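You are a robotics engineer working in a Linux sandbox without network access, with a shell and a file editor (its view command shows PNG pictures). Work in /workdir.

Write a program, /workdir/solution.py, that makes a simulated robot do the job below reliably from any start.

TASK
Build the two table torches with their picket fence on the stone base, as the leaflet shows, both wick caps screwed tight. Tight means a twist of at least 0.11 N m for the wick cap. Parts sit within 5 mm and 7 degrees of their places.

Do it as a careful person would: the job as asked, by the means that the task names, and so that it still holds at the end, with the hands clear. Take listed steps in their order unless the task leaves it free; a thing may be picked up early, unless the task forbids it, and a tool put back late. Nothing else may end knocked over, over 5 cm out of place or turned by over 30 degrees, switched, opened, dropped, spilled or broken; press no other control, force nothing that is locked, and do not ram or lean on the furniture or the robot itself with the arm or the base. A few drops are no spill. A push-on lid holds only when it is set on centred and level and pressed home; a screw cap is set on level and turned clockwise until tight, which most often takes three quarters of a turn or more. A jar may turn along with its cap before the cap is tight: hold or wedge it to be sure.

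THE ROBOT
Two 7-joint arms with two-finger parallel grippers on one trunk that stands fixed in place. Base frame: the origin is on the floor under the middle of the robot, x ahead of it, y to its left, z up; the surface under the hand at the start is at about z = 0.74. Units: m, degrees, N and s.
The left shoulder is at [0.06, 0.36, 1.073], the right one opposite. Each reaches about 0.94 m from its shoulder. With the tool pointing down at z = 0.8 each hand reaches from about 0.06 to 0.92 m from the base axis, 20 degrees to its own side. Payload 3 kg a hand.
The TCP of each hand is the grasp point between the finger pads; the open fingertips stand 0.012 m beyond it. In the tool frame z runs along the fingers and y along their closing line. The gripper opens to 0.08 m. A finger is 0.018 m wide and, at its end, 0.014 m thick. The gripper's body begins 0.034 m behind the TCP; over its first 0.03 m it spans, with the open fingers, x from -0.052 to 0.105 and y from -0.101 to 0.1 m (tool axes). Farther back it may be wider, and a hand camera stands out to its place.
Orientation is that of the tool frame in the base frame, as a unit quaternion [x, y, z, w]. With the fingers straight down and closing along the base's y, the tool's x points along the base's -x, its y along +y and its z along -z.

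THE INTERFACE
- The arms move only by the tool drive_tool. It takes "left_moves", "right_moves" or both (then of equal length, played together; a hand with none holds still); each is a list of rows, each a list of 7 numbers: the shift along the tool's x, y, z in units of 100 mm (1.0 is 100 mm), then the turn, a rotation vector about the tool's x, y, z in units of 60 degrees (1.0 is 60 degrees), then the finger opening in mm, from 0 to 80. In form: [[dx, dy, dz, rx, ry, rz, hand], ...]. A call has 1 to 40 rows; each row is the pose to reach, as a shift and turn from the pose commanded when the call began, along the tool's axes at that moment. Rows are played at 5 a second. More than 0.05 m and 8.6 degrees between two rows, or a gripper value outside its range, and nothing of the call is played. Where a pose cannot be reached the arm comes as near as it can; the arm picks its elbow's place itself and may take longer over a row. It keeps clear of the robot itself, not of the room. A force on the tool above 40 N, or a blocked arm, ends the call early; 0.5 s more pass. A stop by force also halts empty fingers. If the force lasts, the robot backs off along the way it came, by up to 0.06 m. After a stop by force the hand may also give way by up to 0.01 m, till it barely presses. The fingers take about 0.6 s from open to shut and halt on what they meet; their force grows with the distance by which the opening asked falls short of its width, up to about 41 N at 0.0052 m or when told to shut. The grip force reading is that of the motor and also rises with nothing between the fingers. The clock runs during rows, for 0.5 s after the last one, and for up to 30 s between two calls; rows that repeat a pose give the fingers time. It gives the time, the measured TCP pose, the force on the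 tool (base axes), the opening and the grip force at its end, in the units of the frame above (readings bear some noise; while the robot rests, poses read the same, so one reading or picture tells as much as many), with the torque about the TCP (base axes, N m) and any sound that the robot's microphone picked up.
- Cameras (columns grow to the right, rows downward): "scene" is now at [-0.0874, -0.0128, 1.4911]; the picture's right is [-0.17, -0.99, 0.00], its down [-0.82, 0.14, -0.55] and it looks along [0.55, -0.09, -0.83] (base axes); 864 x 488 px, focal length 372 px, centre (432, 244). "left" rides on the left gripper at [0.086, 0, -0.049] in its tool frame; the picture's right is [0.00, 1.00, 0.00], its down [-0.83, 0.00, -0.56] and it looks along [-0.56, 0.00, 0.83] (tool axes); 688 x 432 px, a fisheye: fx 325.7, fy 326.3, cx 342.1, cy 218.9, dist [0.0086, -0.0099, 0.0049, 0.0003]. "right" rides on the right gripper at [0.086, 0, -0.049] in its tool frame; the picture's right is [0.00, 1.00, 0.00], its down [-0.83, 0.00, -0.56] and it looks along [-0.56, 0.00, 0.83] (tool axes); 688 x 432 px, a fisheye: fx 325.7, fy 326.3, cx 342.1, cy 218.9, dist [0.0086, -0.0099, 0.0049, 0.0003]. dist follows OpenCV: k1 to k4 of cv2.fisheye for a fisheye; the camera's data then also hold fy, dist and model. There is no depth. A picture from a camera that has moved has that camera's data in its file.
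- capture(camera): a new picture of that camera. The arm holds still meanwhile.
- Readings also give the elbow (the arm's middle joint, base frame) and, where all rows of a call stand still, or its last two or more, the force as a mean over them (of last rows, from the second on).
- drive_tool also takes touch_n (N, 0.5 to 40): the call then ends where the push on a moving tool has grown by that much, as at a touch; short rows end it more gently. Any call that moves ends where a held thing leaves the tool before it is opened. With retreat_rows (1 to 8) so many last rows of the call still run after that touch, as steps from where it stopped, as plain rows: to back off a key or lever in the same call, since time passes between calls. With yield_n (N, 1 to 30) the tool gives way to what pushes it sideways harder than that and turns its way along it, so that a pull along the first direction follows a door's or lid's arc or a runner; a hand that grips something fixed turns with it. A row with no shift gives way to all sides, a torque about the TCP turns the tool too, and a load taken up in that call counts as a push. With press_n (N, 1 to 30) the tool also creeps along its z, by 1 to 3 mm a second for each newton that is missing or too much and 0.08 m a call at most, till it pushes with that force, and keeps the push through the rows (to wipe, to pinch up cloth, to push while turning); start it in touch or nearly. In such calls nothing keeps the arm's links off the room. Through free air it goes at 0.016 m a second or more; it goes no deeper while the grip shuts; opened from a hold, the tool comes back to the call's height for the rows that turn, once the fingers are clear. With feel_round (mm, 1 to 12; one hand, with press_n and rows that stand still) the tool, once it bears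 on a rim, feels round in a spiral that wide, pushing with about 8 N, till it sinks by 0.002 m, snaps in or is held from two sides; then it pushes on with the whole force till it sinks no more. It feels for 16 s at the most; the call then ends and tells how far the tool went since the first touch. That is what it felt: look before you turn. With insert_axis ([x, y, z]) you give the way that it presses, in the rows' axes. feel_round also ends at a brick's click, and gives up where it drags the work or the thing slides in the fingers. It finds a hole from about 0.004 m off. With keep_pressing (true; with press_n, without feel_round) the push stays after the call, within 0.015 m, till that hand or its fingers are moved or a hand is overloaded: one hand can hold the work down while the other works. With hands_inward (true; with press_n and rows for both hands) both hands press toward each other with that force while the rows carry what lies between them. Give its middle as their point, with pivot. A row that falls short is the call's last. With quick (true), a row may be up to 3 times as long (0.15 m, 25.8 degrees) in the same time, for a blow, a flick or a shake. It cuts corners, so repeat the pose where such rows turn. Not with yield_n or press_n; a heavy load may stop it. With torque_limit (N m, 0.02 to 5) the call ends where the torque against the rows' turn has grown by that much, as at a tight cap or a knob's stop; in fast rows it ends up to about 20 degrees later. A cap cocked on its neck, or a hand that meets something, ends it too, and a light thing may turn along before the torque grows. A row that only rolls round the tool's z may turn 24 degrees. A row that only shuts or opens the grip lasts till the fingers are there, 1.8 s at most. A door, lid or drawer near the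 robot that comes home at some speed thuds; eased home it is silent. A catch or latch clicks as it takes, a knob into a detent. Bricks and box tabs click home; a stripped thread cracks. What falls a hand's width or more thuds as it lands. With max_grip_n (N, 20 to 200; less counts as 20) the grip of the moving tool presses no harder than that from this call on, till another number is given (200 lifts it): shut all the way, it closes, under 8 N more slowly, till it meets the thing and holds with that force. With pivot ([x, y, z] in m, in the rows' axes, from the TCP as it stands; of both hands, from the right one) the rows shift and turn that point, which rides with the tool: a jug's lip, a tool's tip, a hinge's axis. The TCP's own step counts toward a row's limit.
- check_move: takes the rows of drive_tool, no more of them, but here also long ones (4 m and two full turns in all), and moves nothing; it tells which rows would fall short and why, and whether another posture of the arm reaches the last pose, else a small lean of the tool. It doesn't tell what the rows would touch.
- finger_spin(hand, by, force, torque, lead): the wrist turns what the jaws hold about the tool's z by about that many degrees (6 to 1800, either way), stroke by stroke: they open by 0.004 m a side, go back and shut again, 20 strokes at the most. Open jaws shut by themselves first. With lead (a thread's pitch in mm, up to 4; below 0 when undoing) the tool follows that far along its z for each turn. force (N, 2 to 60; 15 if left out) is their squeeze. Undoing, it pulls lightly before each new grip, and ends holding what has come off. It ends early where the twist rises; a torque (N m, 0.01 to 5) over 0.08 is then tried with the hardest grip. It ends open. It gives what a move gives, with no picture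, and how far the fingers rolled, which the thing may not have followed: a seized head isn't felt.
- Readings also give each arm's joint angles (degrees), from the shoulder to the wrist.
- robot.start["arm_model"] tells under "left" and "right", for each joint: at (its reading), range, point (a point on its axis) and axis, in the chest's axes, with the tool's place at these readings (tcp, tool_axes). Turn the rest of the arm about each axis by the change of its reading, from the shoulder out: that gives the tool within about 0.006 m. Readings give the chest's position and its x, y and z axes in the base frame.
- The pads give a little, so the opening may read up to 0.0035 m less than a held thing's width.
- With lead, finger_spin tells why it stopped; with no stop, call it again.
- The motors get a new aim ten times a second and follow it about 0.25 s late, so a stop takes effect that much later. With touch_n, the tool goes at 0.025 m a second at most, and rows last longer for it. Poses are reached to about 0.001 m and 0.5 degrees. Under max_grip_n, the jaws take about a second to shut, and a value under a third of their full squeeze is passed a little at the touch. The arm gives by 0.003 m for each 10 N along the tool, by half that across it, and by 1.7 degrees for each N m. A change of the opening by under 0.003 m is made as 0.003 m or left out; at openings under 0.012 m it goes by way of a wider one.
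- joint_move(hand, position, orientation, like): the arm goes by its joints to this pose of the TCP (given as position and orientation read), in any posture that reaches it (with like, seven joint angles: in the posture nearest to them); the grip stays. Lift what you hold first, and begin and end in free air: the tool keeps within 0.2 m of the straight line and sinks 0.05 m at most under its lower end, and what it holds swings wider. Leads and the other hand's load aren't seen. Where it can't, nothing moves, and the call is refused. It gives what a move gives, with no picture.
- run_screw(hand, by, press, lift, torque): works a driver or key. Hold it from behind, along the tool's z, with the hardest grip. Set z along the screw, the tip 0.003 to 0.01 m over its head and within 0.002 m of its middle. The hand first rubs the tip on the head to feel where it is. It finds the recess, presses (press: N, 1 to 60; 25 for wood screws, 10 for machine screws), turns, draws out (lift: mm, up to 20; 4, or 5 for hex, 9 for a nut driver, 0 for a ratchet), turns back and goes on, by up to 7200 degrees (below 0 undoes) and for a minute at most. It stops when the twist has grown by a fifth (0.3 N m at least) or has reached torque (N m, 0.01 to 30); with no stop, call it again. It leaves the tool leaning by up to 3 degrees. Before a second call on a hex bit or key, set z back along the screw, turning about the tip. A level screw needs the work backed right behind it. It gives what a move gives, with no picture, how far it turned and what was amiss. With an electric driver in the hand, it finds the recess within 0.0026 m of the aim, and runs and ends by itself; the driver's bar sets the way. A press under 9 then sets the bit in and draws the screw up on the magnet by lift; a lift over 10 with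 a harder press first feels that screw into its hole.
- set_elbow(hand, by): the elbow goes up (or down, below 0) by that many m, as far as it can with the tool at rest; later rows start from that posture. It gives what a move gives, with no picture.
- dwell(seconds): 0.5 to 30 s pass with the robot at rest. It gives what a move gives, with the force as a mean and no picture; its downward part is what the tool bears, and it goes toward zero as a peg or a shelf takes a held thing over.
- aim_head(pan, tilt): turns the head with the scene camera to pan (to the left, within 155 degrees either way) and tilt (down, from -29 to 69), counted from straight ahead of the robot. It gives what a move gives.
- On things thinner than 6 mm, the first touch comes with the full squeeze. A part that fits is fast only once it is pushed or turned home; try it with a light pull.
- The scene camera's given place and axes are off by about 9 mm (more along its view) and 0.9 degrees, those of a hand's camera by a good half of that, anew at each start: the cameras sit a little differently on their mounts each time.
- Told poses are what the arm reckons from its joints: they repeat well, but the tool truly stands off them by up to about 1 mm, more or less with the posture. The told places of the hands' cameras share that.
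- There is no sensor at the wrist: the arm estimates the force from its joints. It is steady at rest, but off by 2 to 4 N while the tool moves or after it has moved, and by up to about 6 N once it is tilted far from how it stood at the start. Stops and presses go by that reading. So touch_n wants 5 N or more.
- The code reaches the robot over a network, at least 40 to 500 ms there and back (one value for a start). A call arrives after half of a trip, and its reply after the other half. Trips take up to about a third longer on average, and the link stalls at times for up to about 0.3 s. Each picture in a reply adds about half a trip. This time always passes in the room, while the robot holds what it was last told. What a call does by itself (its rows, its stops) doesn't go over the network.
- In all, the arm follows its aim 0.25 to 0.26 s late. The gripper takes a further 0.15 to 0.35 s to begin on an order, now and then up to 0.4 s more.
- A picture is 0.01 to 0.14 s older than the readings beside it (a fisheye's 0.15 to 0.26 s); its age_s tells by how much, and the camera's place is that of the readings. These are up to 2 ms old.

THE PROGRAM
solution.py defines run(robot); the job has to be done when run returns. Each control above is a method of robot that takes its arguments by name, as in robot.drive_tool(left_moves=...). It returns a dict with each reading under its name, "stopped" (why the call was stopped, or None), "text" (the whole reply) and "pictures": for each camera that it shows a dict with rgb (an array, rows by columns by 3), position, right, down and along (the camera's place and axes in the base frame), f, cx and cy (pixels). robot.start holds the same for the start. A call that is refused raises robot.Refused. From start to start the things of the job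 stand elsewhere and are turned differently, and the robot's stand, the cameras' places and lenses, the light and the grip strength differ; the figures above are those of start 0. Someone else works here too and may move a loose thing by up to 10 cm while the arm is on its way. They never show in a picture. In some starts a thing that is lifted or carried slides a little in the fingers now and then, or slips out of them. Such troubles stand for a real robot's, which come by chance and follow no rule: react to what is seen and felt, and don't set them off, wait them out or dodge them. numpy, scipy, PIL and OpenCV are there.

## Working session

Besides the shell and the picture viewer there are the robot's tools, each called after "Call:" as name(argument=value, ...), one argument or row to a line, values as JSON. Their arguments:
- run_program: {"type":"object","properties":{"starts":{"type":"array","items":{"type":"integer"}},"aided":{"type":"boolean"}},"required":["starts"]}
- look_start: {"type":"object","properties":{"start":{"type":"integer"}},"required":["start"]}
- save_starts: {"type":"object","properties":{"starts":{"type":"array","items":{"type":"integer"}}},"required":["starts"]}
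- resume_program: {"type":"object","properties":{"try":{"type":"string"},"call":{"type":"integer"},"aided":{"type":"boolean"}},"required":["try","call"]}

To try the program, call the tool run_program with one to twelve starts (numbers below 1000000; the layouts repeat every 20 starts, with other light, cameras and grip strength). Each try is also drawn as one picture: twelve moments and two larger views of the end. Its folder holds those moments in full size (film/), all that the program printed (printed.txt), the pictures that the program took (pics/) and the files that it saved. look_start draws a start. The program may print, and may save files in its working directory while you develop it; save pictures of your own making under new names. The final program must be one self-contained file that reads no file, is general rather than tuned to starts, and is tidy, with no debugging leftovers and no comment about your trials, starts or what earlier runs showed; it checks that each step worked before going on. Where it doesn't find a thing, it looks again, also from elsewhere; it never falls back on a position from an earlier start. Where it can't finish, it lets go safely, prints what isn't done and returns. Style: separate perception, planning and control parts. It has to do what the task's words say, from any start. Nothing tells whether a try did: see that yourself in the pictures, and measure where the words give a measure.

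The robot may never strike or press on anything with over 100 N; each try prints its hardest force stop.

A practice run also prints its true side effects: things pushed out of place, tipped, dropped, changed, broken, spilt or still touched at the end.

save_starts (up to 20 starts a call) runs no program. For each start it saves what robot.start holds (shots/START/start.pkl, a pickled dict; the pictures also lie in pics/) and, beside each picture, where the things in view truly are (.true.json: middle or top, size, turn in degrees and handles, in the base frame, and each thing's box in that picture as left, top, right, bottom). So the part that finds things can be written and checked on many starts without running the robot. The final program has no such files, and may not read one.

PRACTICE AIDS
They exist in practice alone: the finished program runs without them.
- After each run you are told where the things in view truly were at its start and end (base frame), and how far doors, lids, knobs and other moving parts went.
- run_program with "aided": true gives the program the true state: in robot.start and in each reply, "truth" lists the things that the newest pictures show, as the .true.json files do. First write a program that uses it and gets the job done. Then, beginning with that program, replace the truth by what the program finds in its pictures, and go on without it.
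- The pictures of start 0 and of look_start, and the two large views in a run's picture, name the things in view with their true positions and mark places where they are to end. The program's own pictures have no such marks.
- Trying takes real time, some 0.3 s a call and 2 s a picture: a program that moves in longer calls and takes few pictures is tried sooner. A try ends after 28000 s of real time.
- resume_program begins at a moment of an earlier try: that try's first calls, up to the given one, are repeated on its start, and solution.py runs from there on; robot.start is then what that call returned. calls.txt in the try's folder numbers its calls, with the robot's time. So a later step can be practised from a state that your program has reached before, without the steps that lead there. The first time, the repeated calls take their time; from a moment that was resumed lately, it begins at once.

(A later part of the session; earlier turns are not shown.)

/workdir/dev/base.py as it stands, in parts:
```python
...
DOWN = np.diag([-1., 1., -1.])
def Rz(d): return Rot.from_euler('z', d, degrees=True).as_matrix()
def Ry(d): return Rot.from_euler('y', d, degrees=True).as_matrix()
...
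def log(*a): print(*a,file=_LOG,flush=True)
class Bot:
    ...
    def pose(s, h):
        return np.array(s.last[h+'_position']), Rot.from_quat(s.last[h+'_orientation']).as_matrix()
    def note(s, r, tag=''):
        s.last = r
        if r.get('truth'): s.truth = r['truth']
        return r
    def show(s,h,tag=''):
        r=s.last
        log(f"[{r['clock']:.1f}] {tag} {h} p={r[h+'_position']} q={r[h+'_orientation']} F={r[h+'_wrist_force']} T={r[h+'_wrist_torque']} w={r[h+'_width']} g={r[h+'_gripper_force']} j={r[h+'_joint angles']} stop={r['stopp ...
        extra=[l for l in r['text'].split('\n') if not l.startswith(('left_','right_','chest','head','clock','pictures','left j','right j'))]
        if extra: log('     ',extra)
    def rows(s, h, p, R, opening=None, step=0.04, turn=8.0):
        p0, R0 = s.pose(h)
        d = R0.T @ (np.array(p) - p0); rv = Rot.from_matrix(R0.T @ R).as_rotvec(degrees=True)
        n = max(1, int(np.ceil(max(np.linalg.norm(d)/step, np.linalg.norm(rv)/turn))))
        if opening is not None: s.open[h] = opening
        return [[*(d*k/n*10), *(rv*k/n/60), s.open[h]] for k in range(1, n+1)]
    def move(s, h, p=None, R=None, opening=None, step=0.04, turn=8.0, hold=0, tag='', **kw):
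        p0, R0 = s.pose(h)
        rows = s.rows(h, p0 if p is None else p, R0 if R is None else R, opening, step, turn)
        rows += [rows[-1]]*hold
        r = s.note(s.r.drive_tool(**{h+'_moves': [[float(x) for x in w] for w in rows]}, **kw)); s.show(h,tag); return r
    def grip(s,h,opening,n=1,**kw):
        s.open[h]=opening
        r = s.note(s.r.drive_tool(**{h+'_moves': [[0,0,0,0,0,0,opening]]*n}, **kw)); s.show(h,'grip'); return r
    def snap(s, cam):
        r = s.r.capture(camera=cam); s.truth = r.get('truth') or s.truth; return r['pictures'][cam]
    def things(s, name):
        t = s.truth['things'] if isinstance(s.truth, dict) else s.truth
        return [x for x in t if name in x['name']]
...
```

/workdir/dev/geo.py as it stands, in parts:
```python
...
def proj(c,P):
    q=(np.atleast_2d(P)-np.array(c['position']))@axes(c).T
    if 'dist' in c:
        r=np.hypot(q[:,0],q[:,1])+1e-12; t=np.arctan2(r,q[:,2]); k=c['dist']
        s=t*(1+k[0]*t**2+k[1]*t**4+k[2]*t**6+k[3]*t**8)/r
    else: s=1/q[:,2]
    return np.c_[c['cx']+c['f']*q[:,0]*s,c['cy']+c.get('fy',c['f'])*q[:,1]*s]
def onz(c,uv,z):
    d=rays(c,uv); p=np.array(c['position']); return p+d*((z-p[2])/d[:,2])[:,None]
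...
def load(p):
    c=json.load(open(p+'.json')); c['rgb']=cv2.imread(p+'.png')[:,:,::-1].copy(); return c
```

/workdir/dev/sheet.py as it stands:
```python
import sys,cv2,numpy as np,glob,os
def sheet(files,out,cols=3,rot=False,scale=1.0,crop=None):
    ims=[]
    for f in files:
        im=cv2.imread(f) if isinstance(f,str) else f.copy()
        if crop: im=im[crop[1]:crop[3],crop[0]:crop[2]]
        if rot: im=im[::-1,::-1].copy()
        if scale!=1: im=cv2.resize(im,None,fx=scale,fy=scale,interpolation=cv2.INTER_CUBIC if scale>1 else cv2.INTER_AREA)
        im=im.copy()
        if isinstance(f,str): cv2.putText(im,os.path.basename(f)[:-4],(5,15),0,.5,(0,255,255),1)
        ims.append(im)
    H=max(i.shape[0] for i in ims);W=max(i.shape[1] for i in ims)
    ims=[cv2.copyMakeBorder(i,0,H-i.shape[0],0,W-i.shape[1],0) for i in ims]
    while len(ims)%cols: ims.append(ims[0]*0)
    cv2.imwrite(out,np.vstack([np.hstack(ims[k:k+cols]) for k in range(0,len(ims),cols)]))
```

```bash
cd /workdir
python3 - <<'EOF'
import sys;sys.path.insert(0,'dev')
from geo import *
from sheet import *
P='runs/004_start0/pics/'
def ortho(c,cen,z,w,h,res=0.0004):
    xs=cen[0]+(h/2-np.arange(int(h/res))*res); ys=cen[1]+(w/2-np.arange(int(w/res))*res)
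    Y,X=np.meshgrid(ys,xs); uv=proj(c,np.c_[X.ravel(),Y.ravel(),np.full(X.size,z)]).reshape(*X.shape,2).astype(np.float32)
    im=cv2.remap(c['rgb'][:,:,::-1],uv[...,0],uv[...,1],cv2.INTER_CUBIC).copy()
    return im
c=load(P+'052_left')
print(onz(c,[(236,216),(447,216),(221,216),(251,216),(432,216),(462,216),(175,139),(509,140),(511,292),(174,292)],0.776))
c=load(P+'037_left')
print(onz(c,[(248,244),(441,196),(233,244),(264,244),(222,276),(478,212),(212,232),(468,165)],0.744))
ims=[]
for n,box in (('006_right',(110,0,270,130)),('015_right',(500,0,660,130)),('031_right',(200,90,360,220)),('042_left',(540,160,700,290)),('057_left',(520,240,680,370)),('071_left',(265,105,425,235)),('086_left',(295,20,455,150)),('037_left',(540,160,700,290))):
    im=cv2.imread(P+n+'.png')[box[1]:box[3],box[0]:box[2]]
    im=(255*(im/255.)**0.7).astype(np.uint8)
    ims.append(cv2.resize(im,None,fx=3,fy=3,interpolation=cv2.INTER_CUBIC))
sheet(ims,'view/a.png',4)
EOF
```

```text
[[ 0.4483 -0.0868  0.776 ]
 [ 0.4483  0.047   0.776 ]
 [ 0.4483 -0.0972  0.776 ]
 [ 0.4483 -0.0768  0.776 ]
 [ 0.4483  0.037   0.776 ]
 [ 0.4483  0.0574  0.776 ]
 [ 0.3955 -0.1341  0.776 ]
 [ 0.3962  0.0949  0.776 ]
 [ 0.5003  0.0964  0.776 ]
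 [ 0.5002 -0.1348  0.776 ]]
[[ 0.3334  0.0015  0.744 ]
 [ 0.3005  0.1337  0.744 ]
 [ 0.3336 -0.0095  0.744 ]
 [ 0.3333  0.013   0.744 ]
 [ 0.3564 -0.0185  0.744 ]
 [ 0.3113  0.1615  0.744 ]
 [ 0.3255 -0.0254  0.744 ]
 [ 0.2783  0.1545  0.744 ]]
```

View /workdir/view/a.png

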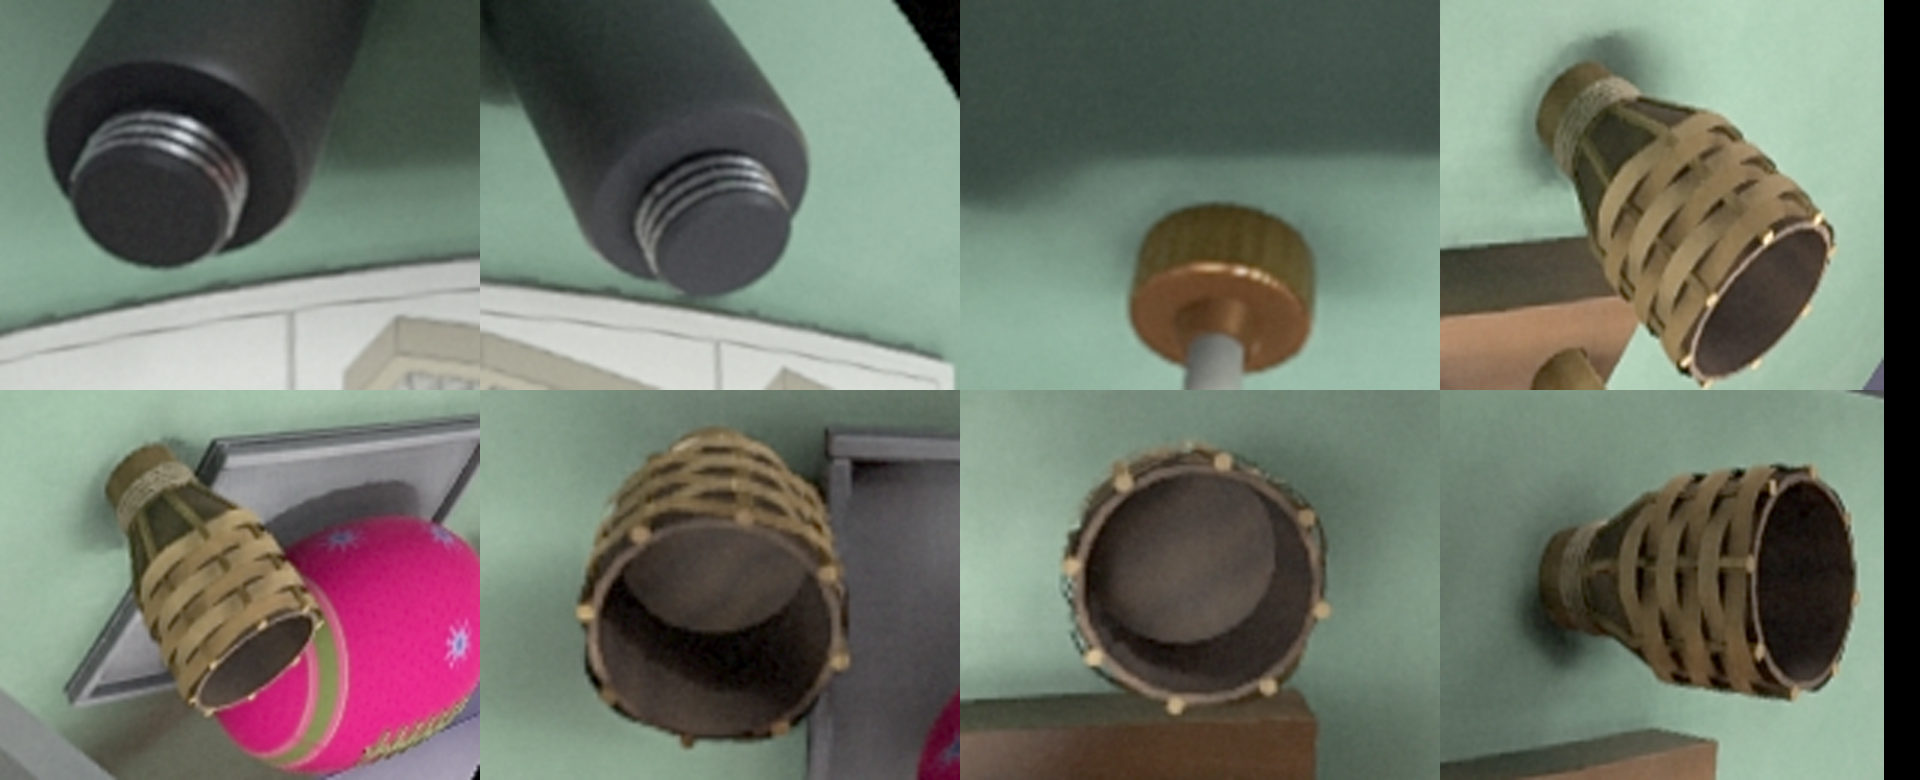

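```bash
cd /workdir; python3 - <<'EOF'
t=open('dev/base.py').read()
a=t.index("    def show"); b=t.index("    def rows")
t=t[:a]+'''    def show(s,h,tag=''):
        r=s.last; p,R=s.pose(h); z=R[:,2]
        log(f"[{r['clock']:.1f}] {tag} {h[0]} p={p} yaw={np.degrees(np.arctan2(-R[1,0],-R[0,0])):.1f} z={np.round(z[:2],3)} F={r[h+'_wrist_force']} Tz={r[h+'_wrist_torque'][2]} w={r[h+'_width']} g={r[h+'_gripper_force']}")
        extra=[l for l in r['text'].split('\\n') if not l.startswith(('left_','right_','chest','head','clock','pictures','left j','right j','hardest','stops so','truth'))]
        if extra: log('     ',extra)
    def tell(s,name,cam='scene'):
        s.snap(cam)
        log('   TRUTH',[(t['name'].split()[-1],t['centre'],t['yaw'],t['tilt']) for t in s.things(name)])
    def call(s,h,fn,**kw):
        s.note(getattr(s.r,fn)(**kw)); s.show(h,fn)
    def press(s,h,n,rows=5,**kw):
        s.note(s.r.drive_tool(**{h+'_moves': [[0,0,0,0,0,0,s.open[h]]]*rows}, press_n=n, **kw)); s.show(h,f'press{n}')
'''+t[b:]
open('dev/base.py','w').write(t)
EOF
cat dev/base.py > solution.py; cat >> solution.py <<'EOF'
def run(robot):
    b = Bot(robot); L='left'
    T0=list(b.truth)
    get=lambda n:[t for t in T0 if n in t['name']]
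    st=np.array(get('stone')[0]['centre'])
    holes=[st[:2]+[0,-0.07],st[:2]+[0,0.07]]
    b.move('right',[0.45,-0.3,1.0],DOWN)
    canes=sorted(get('bamboo'),key=lambda t:t['centre'][1])
    for c,h in zip(canes,holes):
        x,y,_=c['centre']
        b.move(L,[x,y,0.96],Rz(-30)@DOWN,36); b.snap(L)
        b.move(L,[x,y,0.870],step=0.02); b.snap(L)
        b.grip(L,0,2)
        b.move(L,[x,y,0.93],step=0.01,tag='lift'); b.move(L,[x,y,0.97]); b.tell('bamboo',L)
        b.move(L,[*h,0.97],DOWN); b.move(L,[*h,0.91]); b.tell('bamboo',L);b.tell('bamboo')
        b.move(L,[*h,0.86],step=0.005,touch_n=6,tag='touch'); b.tell('bamboo',L)
        b.press(L,20,feel_round=4); b.tell('bamboo',L)
        b.press(L,30); b.tell('bamboo',L)
        p,R=b.pose(L)
        b.move(L,p+[0,0,0.004],step=0.001,tag='pull'); b.tell('bamboo',L)
        b.press(L,25)
        b.grip(L,36,2); b.move(L,[*h,0.97]); b.tell('bamboo',L)
    f=get('fence')[0]; yaw=f['yaw']
    n=Rz(yaw)@[0,-1,0]
    g=np.array(f['centre'])+n*0.0175; g[2]=0.80
    R=Rz(yaw)@DOWN
    b.move(L,[g[0],g[1],0.97],R,40); b.snap(L); b.move(L,[g[0],g[1],0.86]); b.snap(L)
    b.move(L,g,step=0.02); b.snap(L); b.grip(L,0,2); b.tell('fence',L)
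    b.move(L,[g[0],g[1],0.85],step=0.02); b.tell('fence',L)
    b.move(L,[g[0],g[1],0.97]); b.move(L,R=DOWN); b.move(L,R=Rz(-90)@DOWN); b.tell('fence',L); b.tell('fence')
    b.move(L,[st[0]-0.0195,st[1],0.97]); b.tell('fence',L); b.tell('fence')
EOF
```

```text
(no output)
```

Call:
run_program(
  starts=[3],
  aided=true,
)

```text
start 3: the program ran to its end; ended at 102 s after 67 calls; force stops 0; side effects: tt fence is still touched; picture: runs/005_start3/film.png
truly, at the start (base frame, m): small picket fence middle [0.38, 0.001, 0.779], turned 84.0 degrees; bamboo cane middle [0.507, 0.246, 0.816], turned -71.0 degrees; torch basket middle [0.396, 0.181, 0.784], turned -142.0 degrees; torch canister middle [0.484, -0.308, 0.773], turned 120.0 degrees; bamboo cane middle [0.527, 0.185, 0.816], turned -71.0 degrees; torch basket middle [0.394, 0.297, 0.784], turned -5.0 degrees; torch canister middle [0.389, -0.215, 0.773], turned -81.0 degrees; wick cap middle [0.474, -0.402, 0.756], turned -50.0 degrees; wick cap middle [0.316, -0.344, 0.756], turned -144.0 degrees; leaflet middle [0.833, -0.289, 0.873], turned -78.0 degrees; cane holder middle [0.517, 0.216, 0.755], turned -71.0 degrees; pink rugby ball middle [0.65, 0.36, 0.796], turned -87.0 degrees; torch base stone middle [0.5, -0.02, 0.758], turned -90.0 degrees
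truly, at the end (base frame, m): small picket fence middle [0.499, -0.021, 0.948], turned -90.0 degrees; bamboo cane middle [0.5, 0.05, 0.818], turned -34.0 degrees; torch basket middle [0.396, 0.181, 0.784], turned -142.0 degrees; torch canister middle [0.484, -0.308, 0.773], turned 120.0 degrees; bamboo cane middle [0.5, -0.09, 0.818], turned -34.0 degrees; torch basket middle [0.394, 0.297, 0.784], turned -5.0 degrees; torch canister middle [0.389, -0.215, 0.773], turned -81.0 degrees; wick cap middle [0.474, -0.402, 0.756], turned -50.0 degrees; wick cap middle [0.316, -0.344, 0.756], turned -144.0 degrees; torch base stone middle [0.5, -0.02, 0.758], turned -90.0 degrees; cane holder middle [0.517, 0.216, 0.755], turned -71.0 degrees; leaflet middle [0.833, -0.289, 0.873], turned -78.0 degrees
```

```bash
cd /workdir; cut -c1-230 runs/005_start3/log.txt | sed "s/'cane', //g"; ls runs/005_start3/pics/*.png | xargs -n1 basename | tr '\n' ' '
```

```text
[1.7]  r p=[ 0.45   -0.2996  0.9996] yaw=-0.1 z=[ 0.002 -0.   ] F=[0.3, -1.0, 1.4] Tz=-0.08 w=0.08 g=0.1
[3.1]  l p=[0.5265 0.1856 0.96  ] yaw=-30.3 z=[0.001 0.004] F=[0.4, 1.7, 0.1] Tz=0.09 w=0.036 g=0.1
[4.8]  l p=[0.5276 0.1839 0.8701] yaw=-30.1 z=[0.001 0.004] F=[0.2, 1.9, -0.8] Tz=0.03 w=0.036 g=0.0
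[6.4] grip l p=[0.5275 0.1839 0.8701] yaw=-30.1 z=[0.003 0.003] F=[0.3, 2.1, -0.7] Tz=0.04 w=0.0192 g=35.6
[8.1] lift l p=[0.5267 0.1855 0.9295] yaw=-30.1 z=[0.001 0.004] F=[1.4, 1.1, -1.4] Tz=-0.08 w=0.0192 g=35.8
[9.1]  l p=[0.5269 0.1857 0.9703] yaw=-30.1 z=[0.003 0.003] F=[0.4, 1.0, -1.6] Tz=0.01 w=0.0192 g=36.0
   TRUTH [([0.507, 0.246, 0.816], -71.0, 0), ([0.527, 0.187, 0.917], -71.0, 0)]
[12.1]  l p=[ 0.5013 -0.0896  0.9715] yaw=-0.0 z=[-0.006 -0.002] F=[0.2, 2.7, -1.3] Tz=-0.08 w=0.0192 g=36.0
[13.8]  l p=[ 0.5007 -0.0906  0.9094] yaw=-0.0 z=[-0.006 -0.002] F=[1.0, 2.1, 0.3] Tz=-0.02 w=0.0192 g=36.5
   TRUTH [([0.507, 0.246, 0.816], -71.0, 0), ([0.5, -0.09, 0.856], -41.0, 0)]
   TRUTH [([0.507, 0.246, 0.816], -71.0, 0), ([0.5, -0.09, 0.856], -41.0, 0)]
[16.6] touch l p=[ 0.5004 -0.0906  0.8719] yaw=-0.0 z=[-0.006 -0.002] F=[0.0, 1.6, 0.8] Tz=0.05 w=0.0192 g=36.0
      ["stopped in row 10 (left hand): the force on the tool changed by as much as was asked; the commanded pose now lies on the row's line, as far along as the tool got"]
   TRUTH [([0.507, 0.246, 0.816], -71.0, 0), ([0.5, -0.09, 0.818], -41.0, 0)]
[33.9] press20 l p=[ 0.5    -0.0918  0.8702] yaw=-0.1 z=[0.    0.002] F=[2.3, 3.6, 7.5] Tz=-0.04 w=0.0191 g=35.7
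      ['the left tool went since the first touch: [-0.0001, -0.0009, -0.0017]']
   TRUTH [([0.507, 0.246, 0.816], -71.0, 0), ([0.5, -0.091, 0.818], -33.0, 0)]
[35.6] press30 l p=[ 0.5012 -0.0931  0.8699] yaw=-0.1 z=[ 0.002 -0.004] F=[-0.5, 6.5, 29.2] Tz=0.05 w=0.0191 g=35.8
   TRUTH [([0.507, 0.246, 0.816], -71.0, 0), ([0.501, -0.092, 0.818], -33.0, 1)]
[37.4] pull l p=[ 0.5011 -0.0931  0.8699] yaw=-0.1 z=[ 0.004 -0.002] F=[0.3, 5.3, 21.7] Tz=0.05 w=0.0191 g=36.5
   TRUTH [([0.507, 0.246, 0.816], -71.0, 0), ([0.5, -0.092, 0.818], -33.0, 1)]
[39.1] press25 l p=[ 0.5011 -0.093   0.8699] yaw=-0.1 z=[ 0.002 -0.002] F=[0.2, 5.7, 23.7] Tz=0.06 w=0.0191 g=35.7
[41.4] grip l p=[ 0.501  -0.0928  0.8701] yaw=-0.1 z=[0.    0.002] F=[0.2, 1.5, -0.3] Tz=0.06 w=0.0361 g=0.0
[42.5]  l p=[ 0.498  -0.0884  0.9559] yaw=0.3 z=[-0.006 -0.002] F=[0.7, 0.1, -1.3] Tz=0.1 w=0.0361 g=0.0
   TRUTH [([0.507, 0.246, 0.816], -71.0, 0), ([0.5, -0.09, 0.818], -34.0, 0)]
[45.1]  l p=[0.5081 0.2462 0.9593] yaw=-30.4 z=[ 0.004 -0.007] F=[1.9, -0.2, 0.8] Tz=0.02 w=0.0361 g=0.0
[46.8]  l p=[0.5069 0.246  0.8702] yaw=-30.3 z=[ 0.003 -0.005] F=[0.7, 0.9, -0.3] Tz=-0.03 w=0.0361 g=0.0
[48.3] grip l p=[0.5067 0.2461 0.8698] yaw=-30.3 z=[ 0.003 -0.005] F=[0.5, 1.3, 0.0] Tz=-0.02 w=0.0192 g=35.9
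[50.3] lift l p=[0.5073 0.246  0.9303] yaw=-30.3 z=[ 0.003 -0.005] F=[0.6, 1.8, -1.6] Tz=-0.01 w=0.0192 g=35.8
[51.0]  l p=[0.5069 0.2459 0.9699] yaw=-30.3 z=[ 0.003 -0.005] F=[0.0, 0.8, -2.3] Tz=-0.01 w=0.0192 g=35.7
   TRUTH [([0.507, 0.246, 0.917], -71.0, 0), ([0.5, -0.09, 0.818], -34.0, 0)]
[52.9]  l p=[0.4997 0.0493 0.9698] yaw=-0.0 z=[0.    0.004] F=[0.9, 1.1, -0.4] Tz=0.05 w=0.0192 g=35.7
[53.9]  l p=[0.5002 0.0507 0.9102] yaw=-0.0 z=[0. 0.] F=[0.0, 1.0, 0.3] Tz=0.02 w=0.0192 g=35.9
   TRUTH [([0.501, 0.051, 0.856], -41.0, 0), ([0.5, -0.09, 0.818], -34.0, 0)]
   TRUTH [([0.501, 0.051, 0.856], -41.0, 0), ([0.5, -0.09, 0.818], -34.0, 0)]
[56.8] touch l p=[0.5007 0.0495 0.8718] yaw=-0.0 z=[0. 0.] F=[0.5, 0.4, 1.3] Tz=0.14 w=0.0192 g=35.8
      ["stopped in row 10 (left hand): the force on the tool changed by as much as was asked; the commanded pose now lies on the row's line, as far along as the tool got"]
   TRUTH [([0.501, 0.05, 0.818], -41.0, 0), ([0.5, -0.09, 0.818], -34.0, 0)]
[73.9] press20 l p=[0.5009 0.0485 0.8699] yaw=-0.8 z=[0.006 0.008] F=[0.4, 3.3, 6.3] Tz=0.02 w=0.0191 g=37.0
      ['the left tool went since the first touch: [0.0001, -0.0008, -0.0018]']
   TRUTH [([0.501, 0.049, 0.818], -33.0, 1), ([0.5, -0.09, 0.818], -34.0, 0)]
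[75.6] press30 l p=[0.5028 0.0475 0.869 ] yaw=0.1 z=[0.014 0.   ] F=[-2.6, 3.9, 29.1] Tz=0.01 w=0.0191 g=36.2
   TRUTH [([0.502, 0.049, 0.818], -33.0, 2), ([0.5, -0.09, 0.818], -34.0, 0)]
[77.3] pull l p=[0.5028 0.0478 0.869 ] yaw=0.1 z=[ 0.014 -0.002] F=[-1.1, 2.5, 21.0] Tz=0.02 w=0.0191 g=36.4
   TRUTH [([0.502, 0.049, 0.818], -34.0, 2), ([0.5, -0.09, 0.818], -34.0, 0)]
[79.0] press25 l p=[0.5028 0.0478 0.8689] yaw=0.1 z=[ 0.014 -0.002] F=[-2.0, 3.4, 25.3] Tz=0.01 w=0.0191 g=36.1
[81.3] grip l p=[0.5027 0.0482 0.8694] yaw=0.1 z=[0.012 0.   ] F=[-0.3, 1.8, -0.5] Tz=0.04 w=0.0361 g=0.0
[82.5]  l p=[0.498  0.0495 0.957 ] yaw=0.1 z=[-0.002  0.006] F=[0.7, 1.5, -2.3] Tz=0.11 w=0.0361 g=0.0
   TRUTH [([0.5, 0.05, 0.818], -34.0, 0), ([0.5, -0.09, 0.818], -34.0, 0)]
[87.8]  l p=[0.3978 0.0001 0.9704] yaw=84.3 z=[ 0.003 -0.   ] F=[1.2, 1.4, 0.0] Tz=0.02 w=0.04 g=0.1
[89.2]  l p=[ 0.397  -0.0015  0.8591] yaw=84.0 z=[ 0.003 -0.   ] F=[0.0, 0.5, 0.0] Tz=0.28 w=0.04 g=0.1
[90.5]  l p=[ 0.3975 -0.0003  0.8001] yaw=84.0 z=[0.001 0.001] F=[0.0, 1.8, 0.6] Tz=-0.1 w=0.04 g=0.2
[92.1] grip l p=[ 0.3975 -0.0012  0.8012] yaw=84.0 z=[-0.003  0.   ] F=[0.0, 2.3, 1.8] Tz=0.02 w=0.0081 g=35.7
   TRUTH [('fence', [0.382, 0.001, 0.779], 84.0, 1)]
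[93.4]  l p=[ 0.3973 -0.0003  0.85  ] yaw=84.0 z=[ 0.001 -0.001] F=[0.6, 0.6, -1.3] Tz=-0.08 w=0.0081 g=36.1
   TRUTH [('fence', [0.382, 0.002, 0.828], 84.0, 2)]
[94.9]  l p=[ 0.3975 -0.001   0.9699] yaw=84.1 z=[ 0.001 -0.001] F=[-0.1, 2.1, -1.6] Tz=0.06 w=0.0081 g=36.0
[97.7]  l p=[ 0.3971 -0.0012  0.9694] yaw=0.1 z=[-0.002  0.002] F=[-0.8, 0.7, -1.9] Tz=0.05 w=0.0081 g=36.2
[100.8]  l p=[ 0.3972 -0.0008  0.9699] yaw=-90.0 z=[ 0.001 -0.004] F=[-1.1, 0.3, -1.1] Tz=0.06 w=0.0081 g=35.7
   TRUTH [('fence', [0.415, -0.002, 0.947], -90.0, 2)]
   TRUTH [('fence', [0.415, -0.002, 0.947], -90.0, 2)]
[102.2]  l p=[ 0.481  -0.0201  0.9691] yaw=-89.8 z=[ 0.001 -0.001] F=[-0.2, 1.5, -1.1] Tz=-0.06 w=0.0081 g=36.0
   TRUTH [('fence', [0.499, -0.021, 0.947], -90.0, 2)]
   TRUTH [('fence', [0.498, -0.021, 0.947], -90.0, 2)]
000_left.png 000_right.png 000_scene.png 003_left.png 005_left.png 010_left.png 014_left.png 015_scene.png 017_left.png 020_left.png 022_left.png 024_left.png 029_left.png 032_left.png 034_left.png 039_left.png 042_left.png 043_scene.png 045_left.png 048_left.png 050_left.png 052_left.png 057_left.png 060_left.png 062_left.png 064_left.png 066_left.png 069_left.png 074_left.png 075_scene.png 077_left.png 078_scene.png 
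```

```bash
cd /workdir; python3 -c "
import sys;sys.path.insert(0,'dev')
from sheet import *
sheet([f'runs/005_start3/pics/{n}_left.png' for n in ('005','014','029','062','064','077')],'view/a.png',3)"
```

```text
(no output)
```

View /workdir/view/a.png

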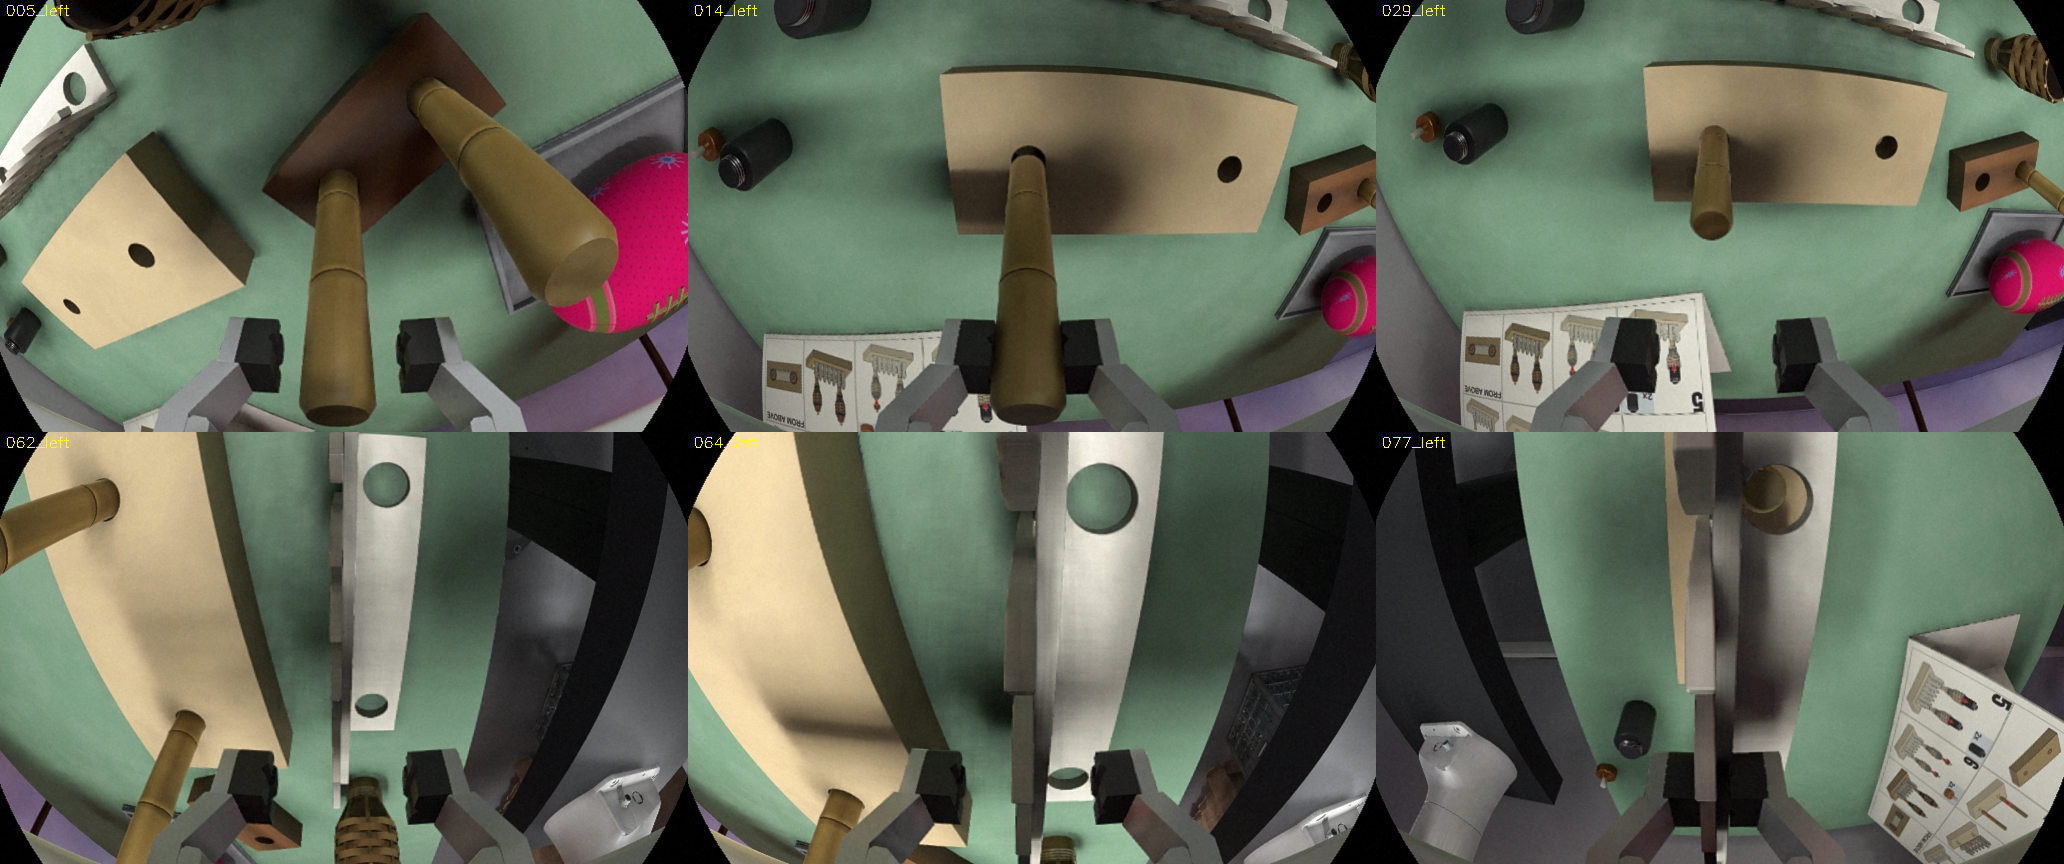

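```bash
cd /workdir; tail -3 runs/005_start3/calls.txt; cat dev/base.py > solution.py; cat >> solution.py <<'EOF'
def run(robot):
    b = Bot(robot); L='left'; Rr='right'; b.open[L]=0
    st=np.array([0.5,-0.02]); holes=[st+[0,-0.07],st+[0,0.07]]
    b.move(L,[0.4823,-0.0195,0.955]); b.tell('fence',L)
    b.move(L,[0.4823,-0.0195,0.92],step=0.005,touch_n=6,tag='touch'); b.tell('fence',L)
    # side view of the left hand from the right hand
    b.move(Rr,[0.40,-0.30,0.97],Rz(70)@DOWN); b.snap(Rr)
    b.move(Rr,[0.45,-0.25,0.97],Rz(80)@Ry(-30)@DOWN); b.snap(Rr);b.snap('scene')
    b.move(Rr,[0.45,-0.3,1.0],DOWN)
    b.move(L,[0.4823,-0.0195,0.83],step=0.005,touch_n=6,tag='touch'); b.tell('fence',L); b.tell('cane'); 
    b.grip(L,20,2); b.tell('fence',L); b.move(L,[0.4823,-0.0195,0.97]); b.tell('fence')
    for (x,y),h in zip(((0.396,0.181),(0.394,0.297)),holes):
        b.move(L,[x,y,0.97],Rz(-45)@DOWN,75); b.move(L,[x,y,0.88]); b.snap(L)
        b.move(L,[x,y,0.810],step=0.02); b.snap(L); b.grip(L,0,2); b.tell('basket',L)
        b.move(L,[x,y,0.99]); b.tell('basket',L); b.move(L,[*h,0.99],DOWN);  b.move(L,[*h,0.965]); b.tell('basket',L)
        b.move(L,[*h,0.92],step=0.005,touch_n=6,tag='touch'); b.tell('basket',L)
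        b.press(L,15); b.tell('basket',L); b.press(L,30); b.tell('basket',L)
        p,R=b.pose(L); b.move(L,p+[0,0,0.015],step=0.002,touch_n=6,tag='pull'); b.tell('basket',L); b.tell('bamboo')
        b.move(L,p-[0,0,0.005],step=0.005,touch_n=10,tag='touch')
        b.grip(L,75,2); b.move(L,[*h,1.02]); b.tell('basket',L)
    b.move(L,[0.4,0.25,1.02],DOWN)
    for (x,y),h in zip(((0.389,-0.215),(0.484,-0.308)),holes[::-1]):
        b.move(Rr,[x,y,0.95],DOWN,65); b.move(Rr,[x,y,0.86]); b.snap(Rr)
        b.move(Rr,[x,y,0.793],step=0.02); b.snap(Rr); b.grip(Rr,0,2); b.tell('canister',Rr)
        b.move(Rr,[x,y,1.04]); b.tell('canister',Rr); b.move(Rr,[*h,1.04],DOWN); b.move(Rr,[*h,1.02]); b.tell('canister',Rr)
        b.move(Rr,[*h,0.93],step=0.005,touch_n=6,tag='touch'); b.tell('canister',Rr)
        b.grip(Rr,65,2); b.move(Rr,[*h,1.03]); b.tell('canister',Rr); b.tell('basket')
EOF
```

```text
65 102.2 s drive_tool
66 102.3 s capture
67 102.4 s capture
```

Call:
resume_program(
  try="005_start3",
  call=65,
  aided=true,
)

```text
start 3: the program ran to its end; ended at 216 s after 104 calls; force stops 2, the hardest at 54 N; side effects: none; picture: runs/006_start3/film.png
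truly, at the start (base frame, m): small picket fence middle [0.38, 0.001, 0.779], turned 84.0 degrees; bamboo cane middle [0.507, 0.246, 0.816], turned -71.0 degrees; torch basket middle [0.396, 0.181, 0.784], turned -142.0 degrees; torch canister middle [0.484, -0.308, 0.773], turned 120.0 degrees; bamboo cane middle [0.527, 0.185, 0.816], turned -71.0 degrees; torch basket middle [0.394, 0.297, 0.784], turned -5.0 degrees; torch canister middle [0.389, -0.215, 0.773], turned -81.0 degrees; wick cap middle [0.474, -0.402, 0.756], turned -50.0 degrees; wick cap middle [0.316, -0.344, 0.756], turned -144.0 degrees; leaflet middle [0.833, -0.289, 0.873], turned -78.0 degrees; cane holder middle [0.517, 0.216, 0.755], turned -71.0 degrees; pink rugby ball middle [0.65, 0.36, 0.796], turned -87.0 degrees; torch base stone middle [0.5, -0.02, 0.758], turned -90.0 degrees
truly, at the end (base frame, m): small picket fence middle [0.486, -0.135, 0.815], turned -63.0 degrees; bamboo cane middle [0.457, -0.071, 0.818], turned -6.0 degrees; torch basket middle [0.52, -0.196, 0.91], turned -28.0 degrees; torch canister middle [0.486, -0.307, 0.773], turned 119.0 degrees; bamboo cane middle [0.521, -0.197, 0.818], turned 15.0 degrees; torch basket middle [0.381, -0.265, 0.765], turned -135.0 degrees; torch canister middle [0.385, -0.211, 0.773], turned -74.0 degrees; wick cap middle [0.474, -0.402, 0.756], turned -50.0 degrees; wick cap middle [0.315, -0.344, 0.756], turned -143.0 degrees; torch base stone middle [0.489, -0.134, 0.758], turned -62.0 degrees; cane holder middle [0.517, 0.216, 0.755], turned -71.0 degrees; pink rugby ball middle [0.65, 0.36, 0.796], turned -87.0 degrees; leaflet middle [0.833, -0.289, 0.873], turned -78.0 degrees
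```

```bash
cd /workdir; cut -c1-200 runs/006_start3/log.txt | sed "s/'cane', //g; s/'basket', //g" | head -62; ls runs/006_start3/pics/*.png | xargs -n1 basename | head -20| tr '\n' ' '
```

```text
[103.0]  l p=[ 0.482  -0.02    0.9553] yaw=-90.3 z=[ 0.001 -0.004] F=[-0.7, 2.0, -1.2] Tz=0.02 w=0.0081 g=36.4
   TRUTH [('fence', [0.5, -0.021, 0.933], -90.0, 2)]
[105.3] touch l p=[ 0.4821 -0.0195  0.9204] yaw=-90.4 z=[-0.    -0.003] F=[0.2, 1.5, 0.5] Tz=0.04 w=0.0081 g=36.2
   TRUTH [('fence', [0.5, -0.02, 0.898], -90.0, 2)]
[107.8]  r p=[ 0.4    -0.3001  0.97  ] yaw=70.0 z=[ 0.003 -0.   ] F=[0.4, 0.1, 0.5] Tz=-0.1 w=0.08 g=0.2
[109.3]  r p=[ 0.4499 -0.2499  0.9704] yaw=79.8 z=[0.085 0.489] F=[0.1, -1.6, 0.0] Tz=-0.26 w=0.08 g=0.1
[112.4]  r p=[ 0.4498 -0.3006  0.9991] yaw=-0.2 z=[0.004 0.006] F=[-1.1, -0.3, -0.4] Tz=-0.29 w=0.08 g=0.1
[116.8] touch l p=[ 0.4821 -0.02    0.8382] yaw=-90.3 z=[ 0.001 -0.001] F=[-1.7, 1.9, -0.4] Tz=-0.07 w=0.0081 g=35.5
      ["stopped in row 19 (left hand): the force on the tool changed by as much as was asked; the commanded pose now lies on the row's line, as far along as the tool got"]
   TRUTH [('fence', [0.5, -0.021, 0.816], -90.0, 2)]
   TRUTH [([0.502, 0.05, 0.818], -34.0, 2), ([0.501, -0.09, 0.818], -34.0, 1), ('holder', [0.517, 0.216, 0.755], -71.0, 0)]
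[118.5] grip l p=[ 0.4821 -0.0189  0.838 ] yaw=-90.3 z=[ 0.001 -0.001] F=[-0.6, 1.5, -1.3] Tz=0.01 w=0.02 g=0.0
   TRUTH [('fence', [0.498, -0.02, 0.815], -90.0, 0)]
[120.1]  l p=[ 0.4823 -0.0193  0.9692] yaw=-90.3 z=[ 0.001 -0.001] F=[-0.3, 1.4, -1.6] Tz=-0.1 w=0.02 g=0.1
   TRUTH [('fence', [0.498, -0.02, 0.815], -90.0, 0)]
[122.0]  l p=[0.396  0.1801 0.9694] yaw=-45.0 z=[ 0.006 -0.002] F=[1.2, 1.3, -0.7] Tz=0.17 w=0.075 g=0.0
[123.2]  l p=[0.3957 0.1814 0.8807] yaw=-45.2 z=[0.003 0.003] F=[0.6, 2.0, -0.1] Tz=0.09 w=0.075 g=0.1
[124.7]  l p=[0.3962 0.1805 0.8102] yaw=-45.2 z=[0.004 0.   ] F=[-0.6, 1.7, -1.0] Tz=0.0 w=0.075 g=0.2
[126.8] grip l p=[0.396  0.1802 0.8103] yaw=-44.9 z=[ 0.004 -0.002] F=[0.4, 2.0, -0.5] Tz=0.11 w=0.0521 g=35.5
   TRUTH [([0.396, 0.181, 0.784], -142.0, 0), ([0.394, 0.297, 0.784], -5.0, 0)]
[128.5]  l p=[0.3958 0.1825 0.9898] yaw=-44.8 z=[ 0.001 -0.003] F=[1.2, 0.7, -1.9] Tz=-0.21 w=0.0521 g=36.2
   TRUTH [([0.395, 0.183, 0.964], -142.0, 0), ([0.394, 0.297, 0.784], -5.0, 0)]
[131.3]  l p=[ 0.4993 -0.0918  0.9894] yaw=-0.1 z=[-0.002 -0.002] F=[0.5, 0.5, -1.5] Tz=-0.05 w=0.0521 g=36.2
[132.1]  l p=[ 0.5003 -0.0888  0.9653] yaw=-0.1 z=[-0.002 -0.002] F=[-0.2, 1.4, -0.9] Tz=0.12 w=0.0521 g=36.3
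   TRUTH [([0.499, -0.089, 0.939], -97.0, 0), ([0.394, 0.297, 0.784], -5.0, 0)]
[134.4] touch l p=[ 0.5004 -0.0898  0.9359] yaw=-0.1 z=[0. 0.] F=[0.4, 2.0, -0.1] Tz=-0.1 w=0.0521 g=36.1
      ["stopped in row 8 (left hand): the force on the tool changed by as much as was asked; the commanded pose now lies on the row's line, as far along as the tool got"]
   TRUTH [([0.5, -0.09, 0.91], -97.0, 0), ([0.394, 0.297, 0.784], -5.0, 0)]
[136.1] press15 l p=[ 0.5019 -0.0908  0.9356] yaw=-0.1 z=[ 0.002 -0.004] F=[0.6, 2.6, 15.4] Tz=0.02 w=0.0521 g=36.3
   TRUTH [([0.501, -0.091, 0.91], -97.0, 0), ([0.394, 0.297, 0.784], -5.0, 0)]
[138.4] press30 l p=[ 0.5025 -0.0905  0.9274] yaw=-0.2 z=[ 0.008 -0.002] F=[1.2, 2.1, 23.0] Tz=0.13 w=0.051 g=34.6
   TRUTH [([0.501, -0.091, 0.91], -105.0, 1), ([0.394, 0.297, 0.784], -5.0, 0)]
[140.7] pull l p=[ 0.5001 -0.09    0.9311] yaw=-0.3 z=[-0.002  0.004] F=[1.2, 0.7, -2.0] Tz=-0.01 w=0.051 g=34.5
   TRUTH [([0.498, -0.09, 0.913], -105.0, 1), ([0.394, 0.297, 0.784], -5.0, 0)]
   TRUTH [([0.502, 0.05, 0.818], -35.0, 1), ([0.499, -0.09, 0.818], -37.0, 1)]
[142.3] touch l p=[ 0.5034 -0.0913  0.9279] yaw=-0.3 z=[0.004 0.004] F=[-0.7, 1.3, -0.7] Tz=0.01 w=0.051 g=34.8
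      ["stopped in row 2 (left hand): the force on the tool changed by as much as was asked; the commanded pose now lies on the row's line, as far along as the tool got"]
[143.7] grip l p=[ 0.5022 -0.0905  0.9267] yaw=-0.3 z=[0.004 0.004] F=[-0.1, 1.4, -0.4] Tz=0.06 w=0.0749 g=0.1
[145.0]  l p=[ 0.4996 -0.089   1.0202] yaw=-0.3 z=[0.004 0.004] F=[1.2, 1.3, -1.6] Tz=-0.09 w=0.0749 g=0.1
   TRUTH [([0.501, -0.09, 0.91], -105.0, 0), ([0.394, 0.297, 0.784], -5.0, 0)]
[147.9]  l p=[0.3925 0.2962 0.9687] yaw=-44.9 z=[-0.004 -0.005] F=[0.1, -0.1, 0.8] Tz=-0.09 w=0.0749 g=0.0
[149.1]  l p=[0.3937 0.2969 0.8802] yaw=-44.8 z=[-0.005 -0.002] F=[-0.8, 0.9, -0.3] Tz=-0.13 w=0.0749 g=0.1
[150.7]  l p=[0.3942 0.2975 0.8103] yaw=-44.7 z=[-0.003 -0.003] F=[0.9, 0.8, 0.1] Tz=0.06 w=0.0749 g=0.0
[152.8] grip l p=[0.3941 0.297  0.8103] yaw=-44.8 z=[-0.005 -0.002] F=[0.7, 0.4, -0.1] Tz=-0.03 w=0.0516 g=36.2
   TRUTH [([0.501, -0.09, 0.91], -105.0, 0), ([0.394, 0.298, 0.784], -4.0, 0)]
[155.8]  l p=[0.395 0.298 0.989] yaw=-44.7 z=[-0.005 -0.002] F=[1.7, 1.4, -1.0] Tz=0.02 w=0.0516 g=35.6
   TRUTH [([0.501, -0.09, 0.91], -105.0, 0), ([0.395, 0.298, 0.963], -4.0, 0)]
[157.9]  l p=[0.4988 0.0493 0.9905] yaw=-0.3 z=[ 0.002 -0.004] F=[0.0, 0.6, -0.9] Tz=-0.04 w=0.0516 g=35.1
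[159.4]  l p=[0.5    0.0496 0.9658] yaw=-0.3 z=[ 0.002 -0.004] F=[-0.1, 1.2, -0.9] Tz=-0.16 w=0.0516 g=35.7
   TRUTH [([0.501, -0.09, 0.91], -105.0, 0), ([0.5, 0.05, 0.94], 40.0, 0)]
[161.8] touch l p=[0.5    0.0505 0.936 ] yaw=-0.3 z=[ 0.002 -0.004] F=[-0.5, 1.2, 0.8] Tz=-0.05 w=0.0516 g=35.4
      ["stopped in row 9 (left hand): the force on the tool changed by as much as was asked; the commanded pose now lies on the row's line, as far along as the tool got"]
   TRUTH [([0.501, -0.09, 0.91], -105.0, 0), ([0.5, 0.05, 0.91], 40.0, 0)]
[163.6] press15 l p=[0.5007 0.0498 0.9354] yaw=-0.3 z=[ 0.004 -0.004] F=[-0.6, 1.5, 13.4] Tz=0.15 w=0.0516 g=35.8
   TRUTH [([0.501, -0.09, 0.91], -105.0, 0), ([0.501, 0.05, 0.91], 40.0, 0)]
[165.3] press30 l p=[0.5024 0.0498 0.9324] yaw=-0.3 z=[ 0.008 -0.006] F=[-0.8, 1.9, 27.5] Tz=0.05 w=0.051 g=33.1
   TRUTH [([0.501, -0.09, 0.91], -105.0, 0), ([0.502, 0.05, 0.909], 44.0, 1)]
[167.6] pull l p=[0.4996 0.0498 0.9349] yaw=-0.3 z=[ 0.002 -0.004] F=[-0.4, 1.2, -1.4] Tz=-0.13 w=0.051 g=33.4
   TRUTH [([0.501, -0.09, 0.91], -105.0, 0), ([0.499, 0.05, 0.912], 44.0, 1)]
   TRUTH [([0.5, 0.05, 0.818], -33.0, 1), ([0.5, -0.09, 0.818], -37.0, 0)]
[169.1] touch l p=[0.5026 0.0493 0.9328] yaw=-0.3 z=[ 0.002 -0.004] F=[-0.5, 2.8, -1.1] Tz=-0.19 w=0.051 g=33.7
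      ["stopped in row 2 (left hand): the force on the tool changed by as much as was asked; the commanded pose now lies on the row's line, as far along as the tool got"]
080_left.png 082_left.png 085_right.png 087_right.png 088_scene.png 092_left.png 093_scene.png 095_left.png 097_scene.png 100_left.png 102_left.png 105_left.png 107_left.png 110_left.png 113_left.png 115_left.png 117_left.png 119_left.png 120_scene.png 124_left.png xargs: basename: terminated by signal 13
```

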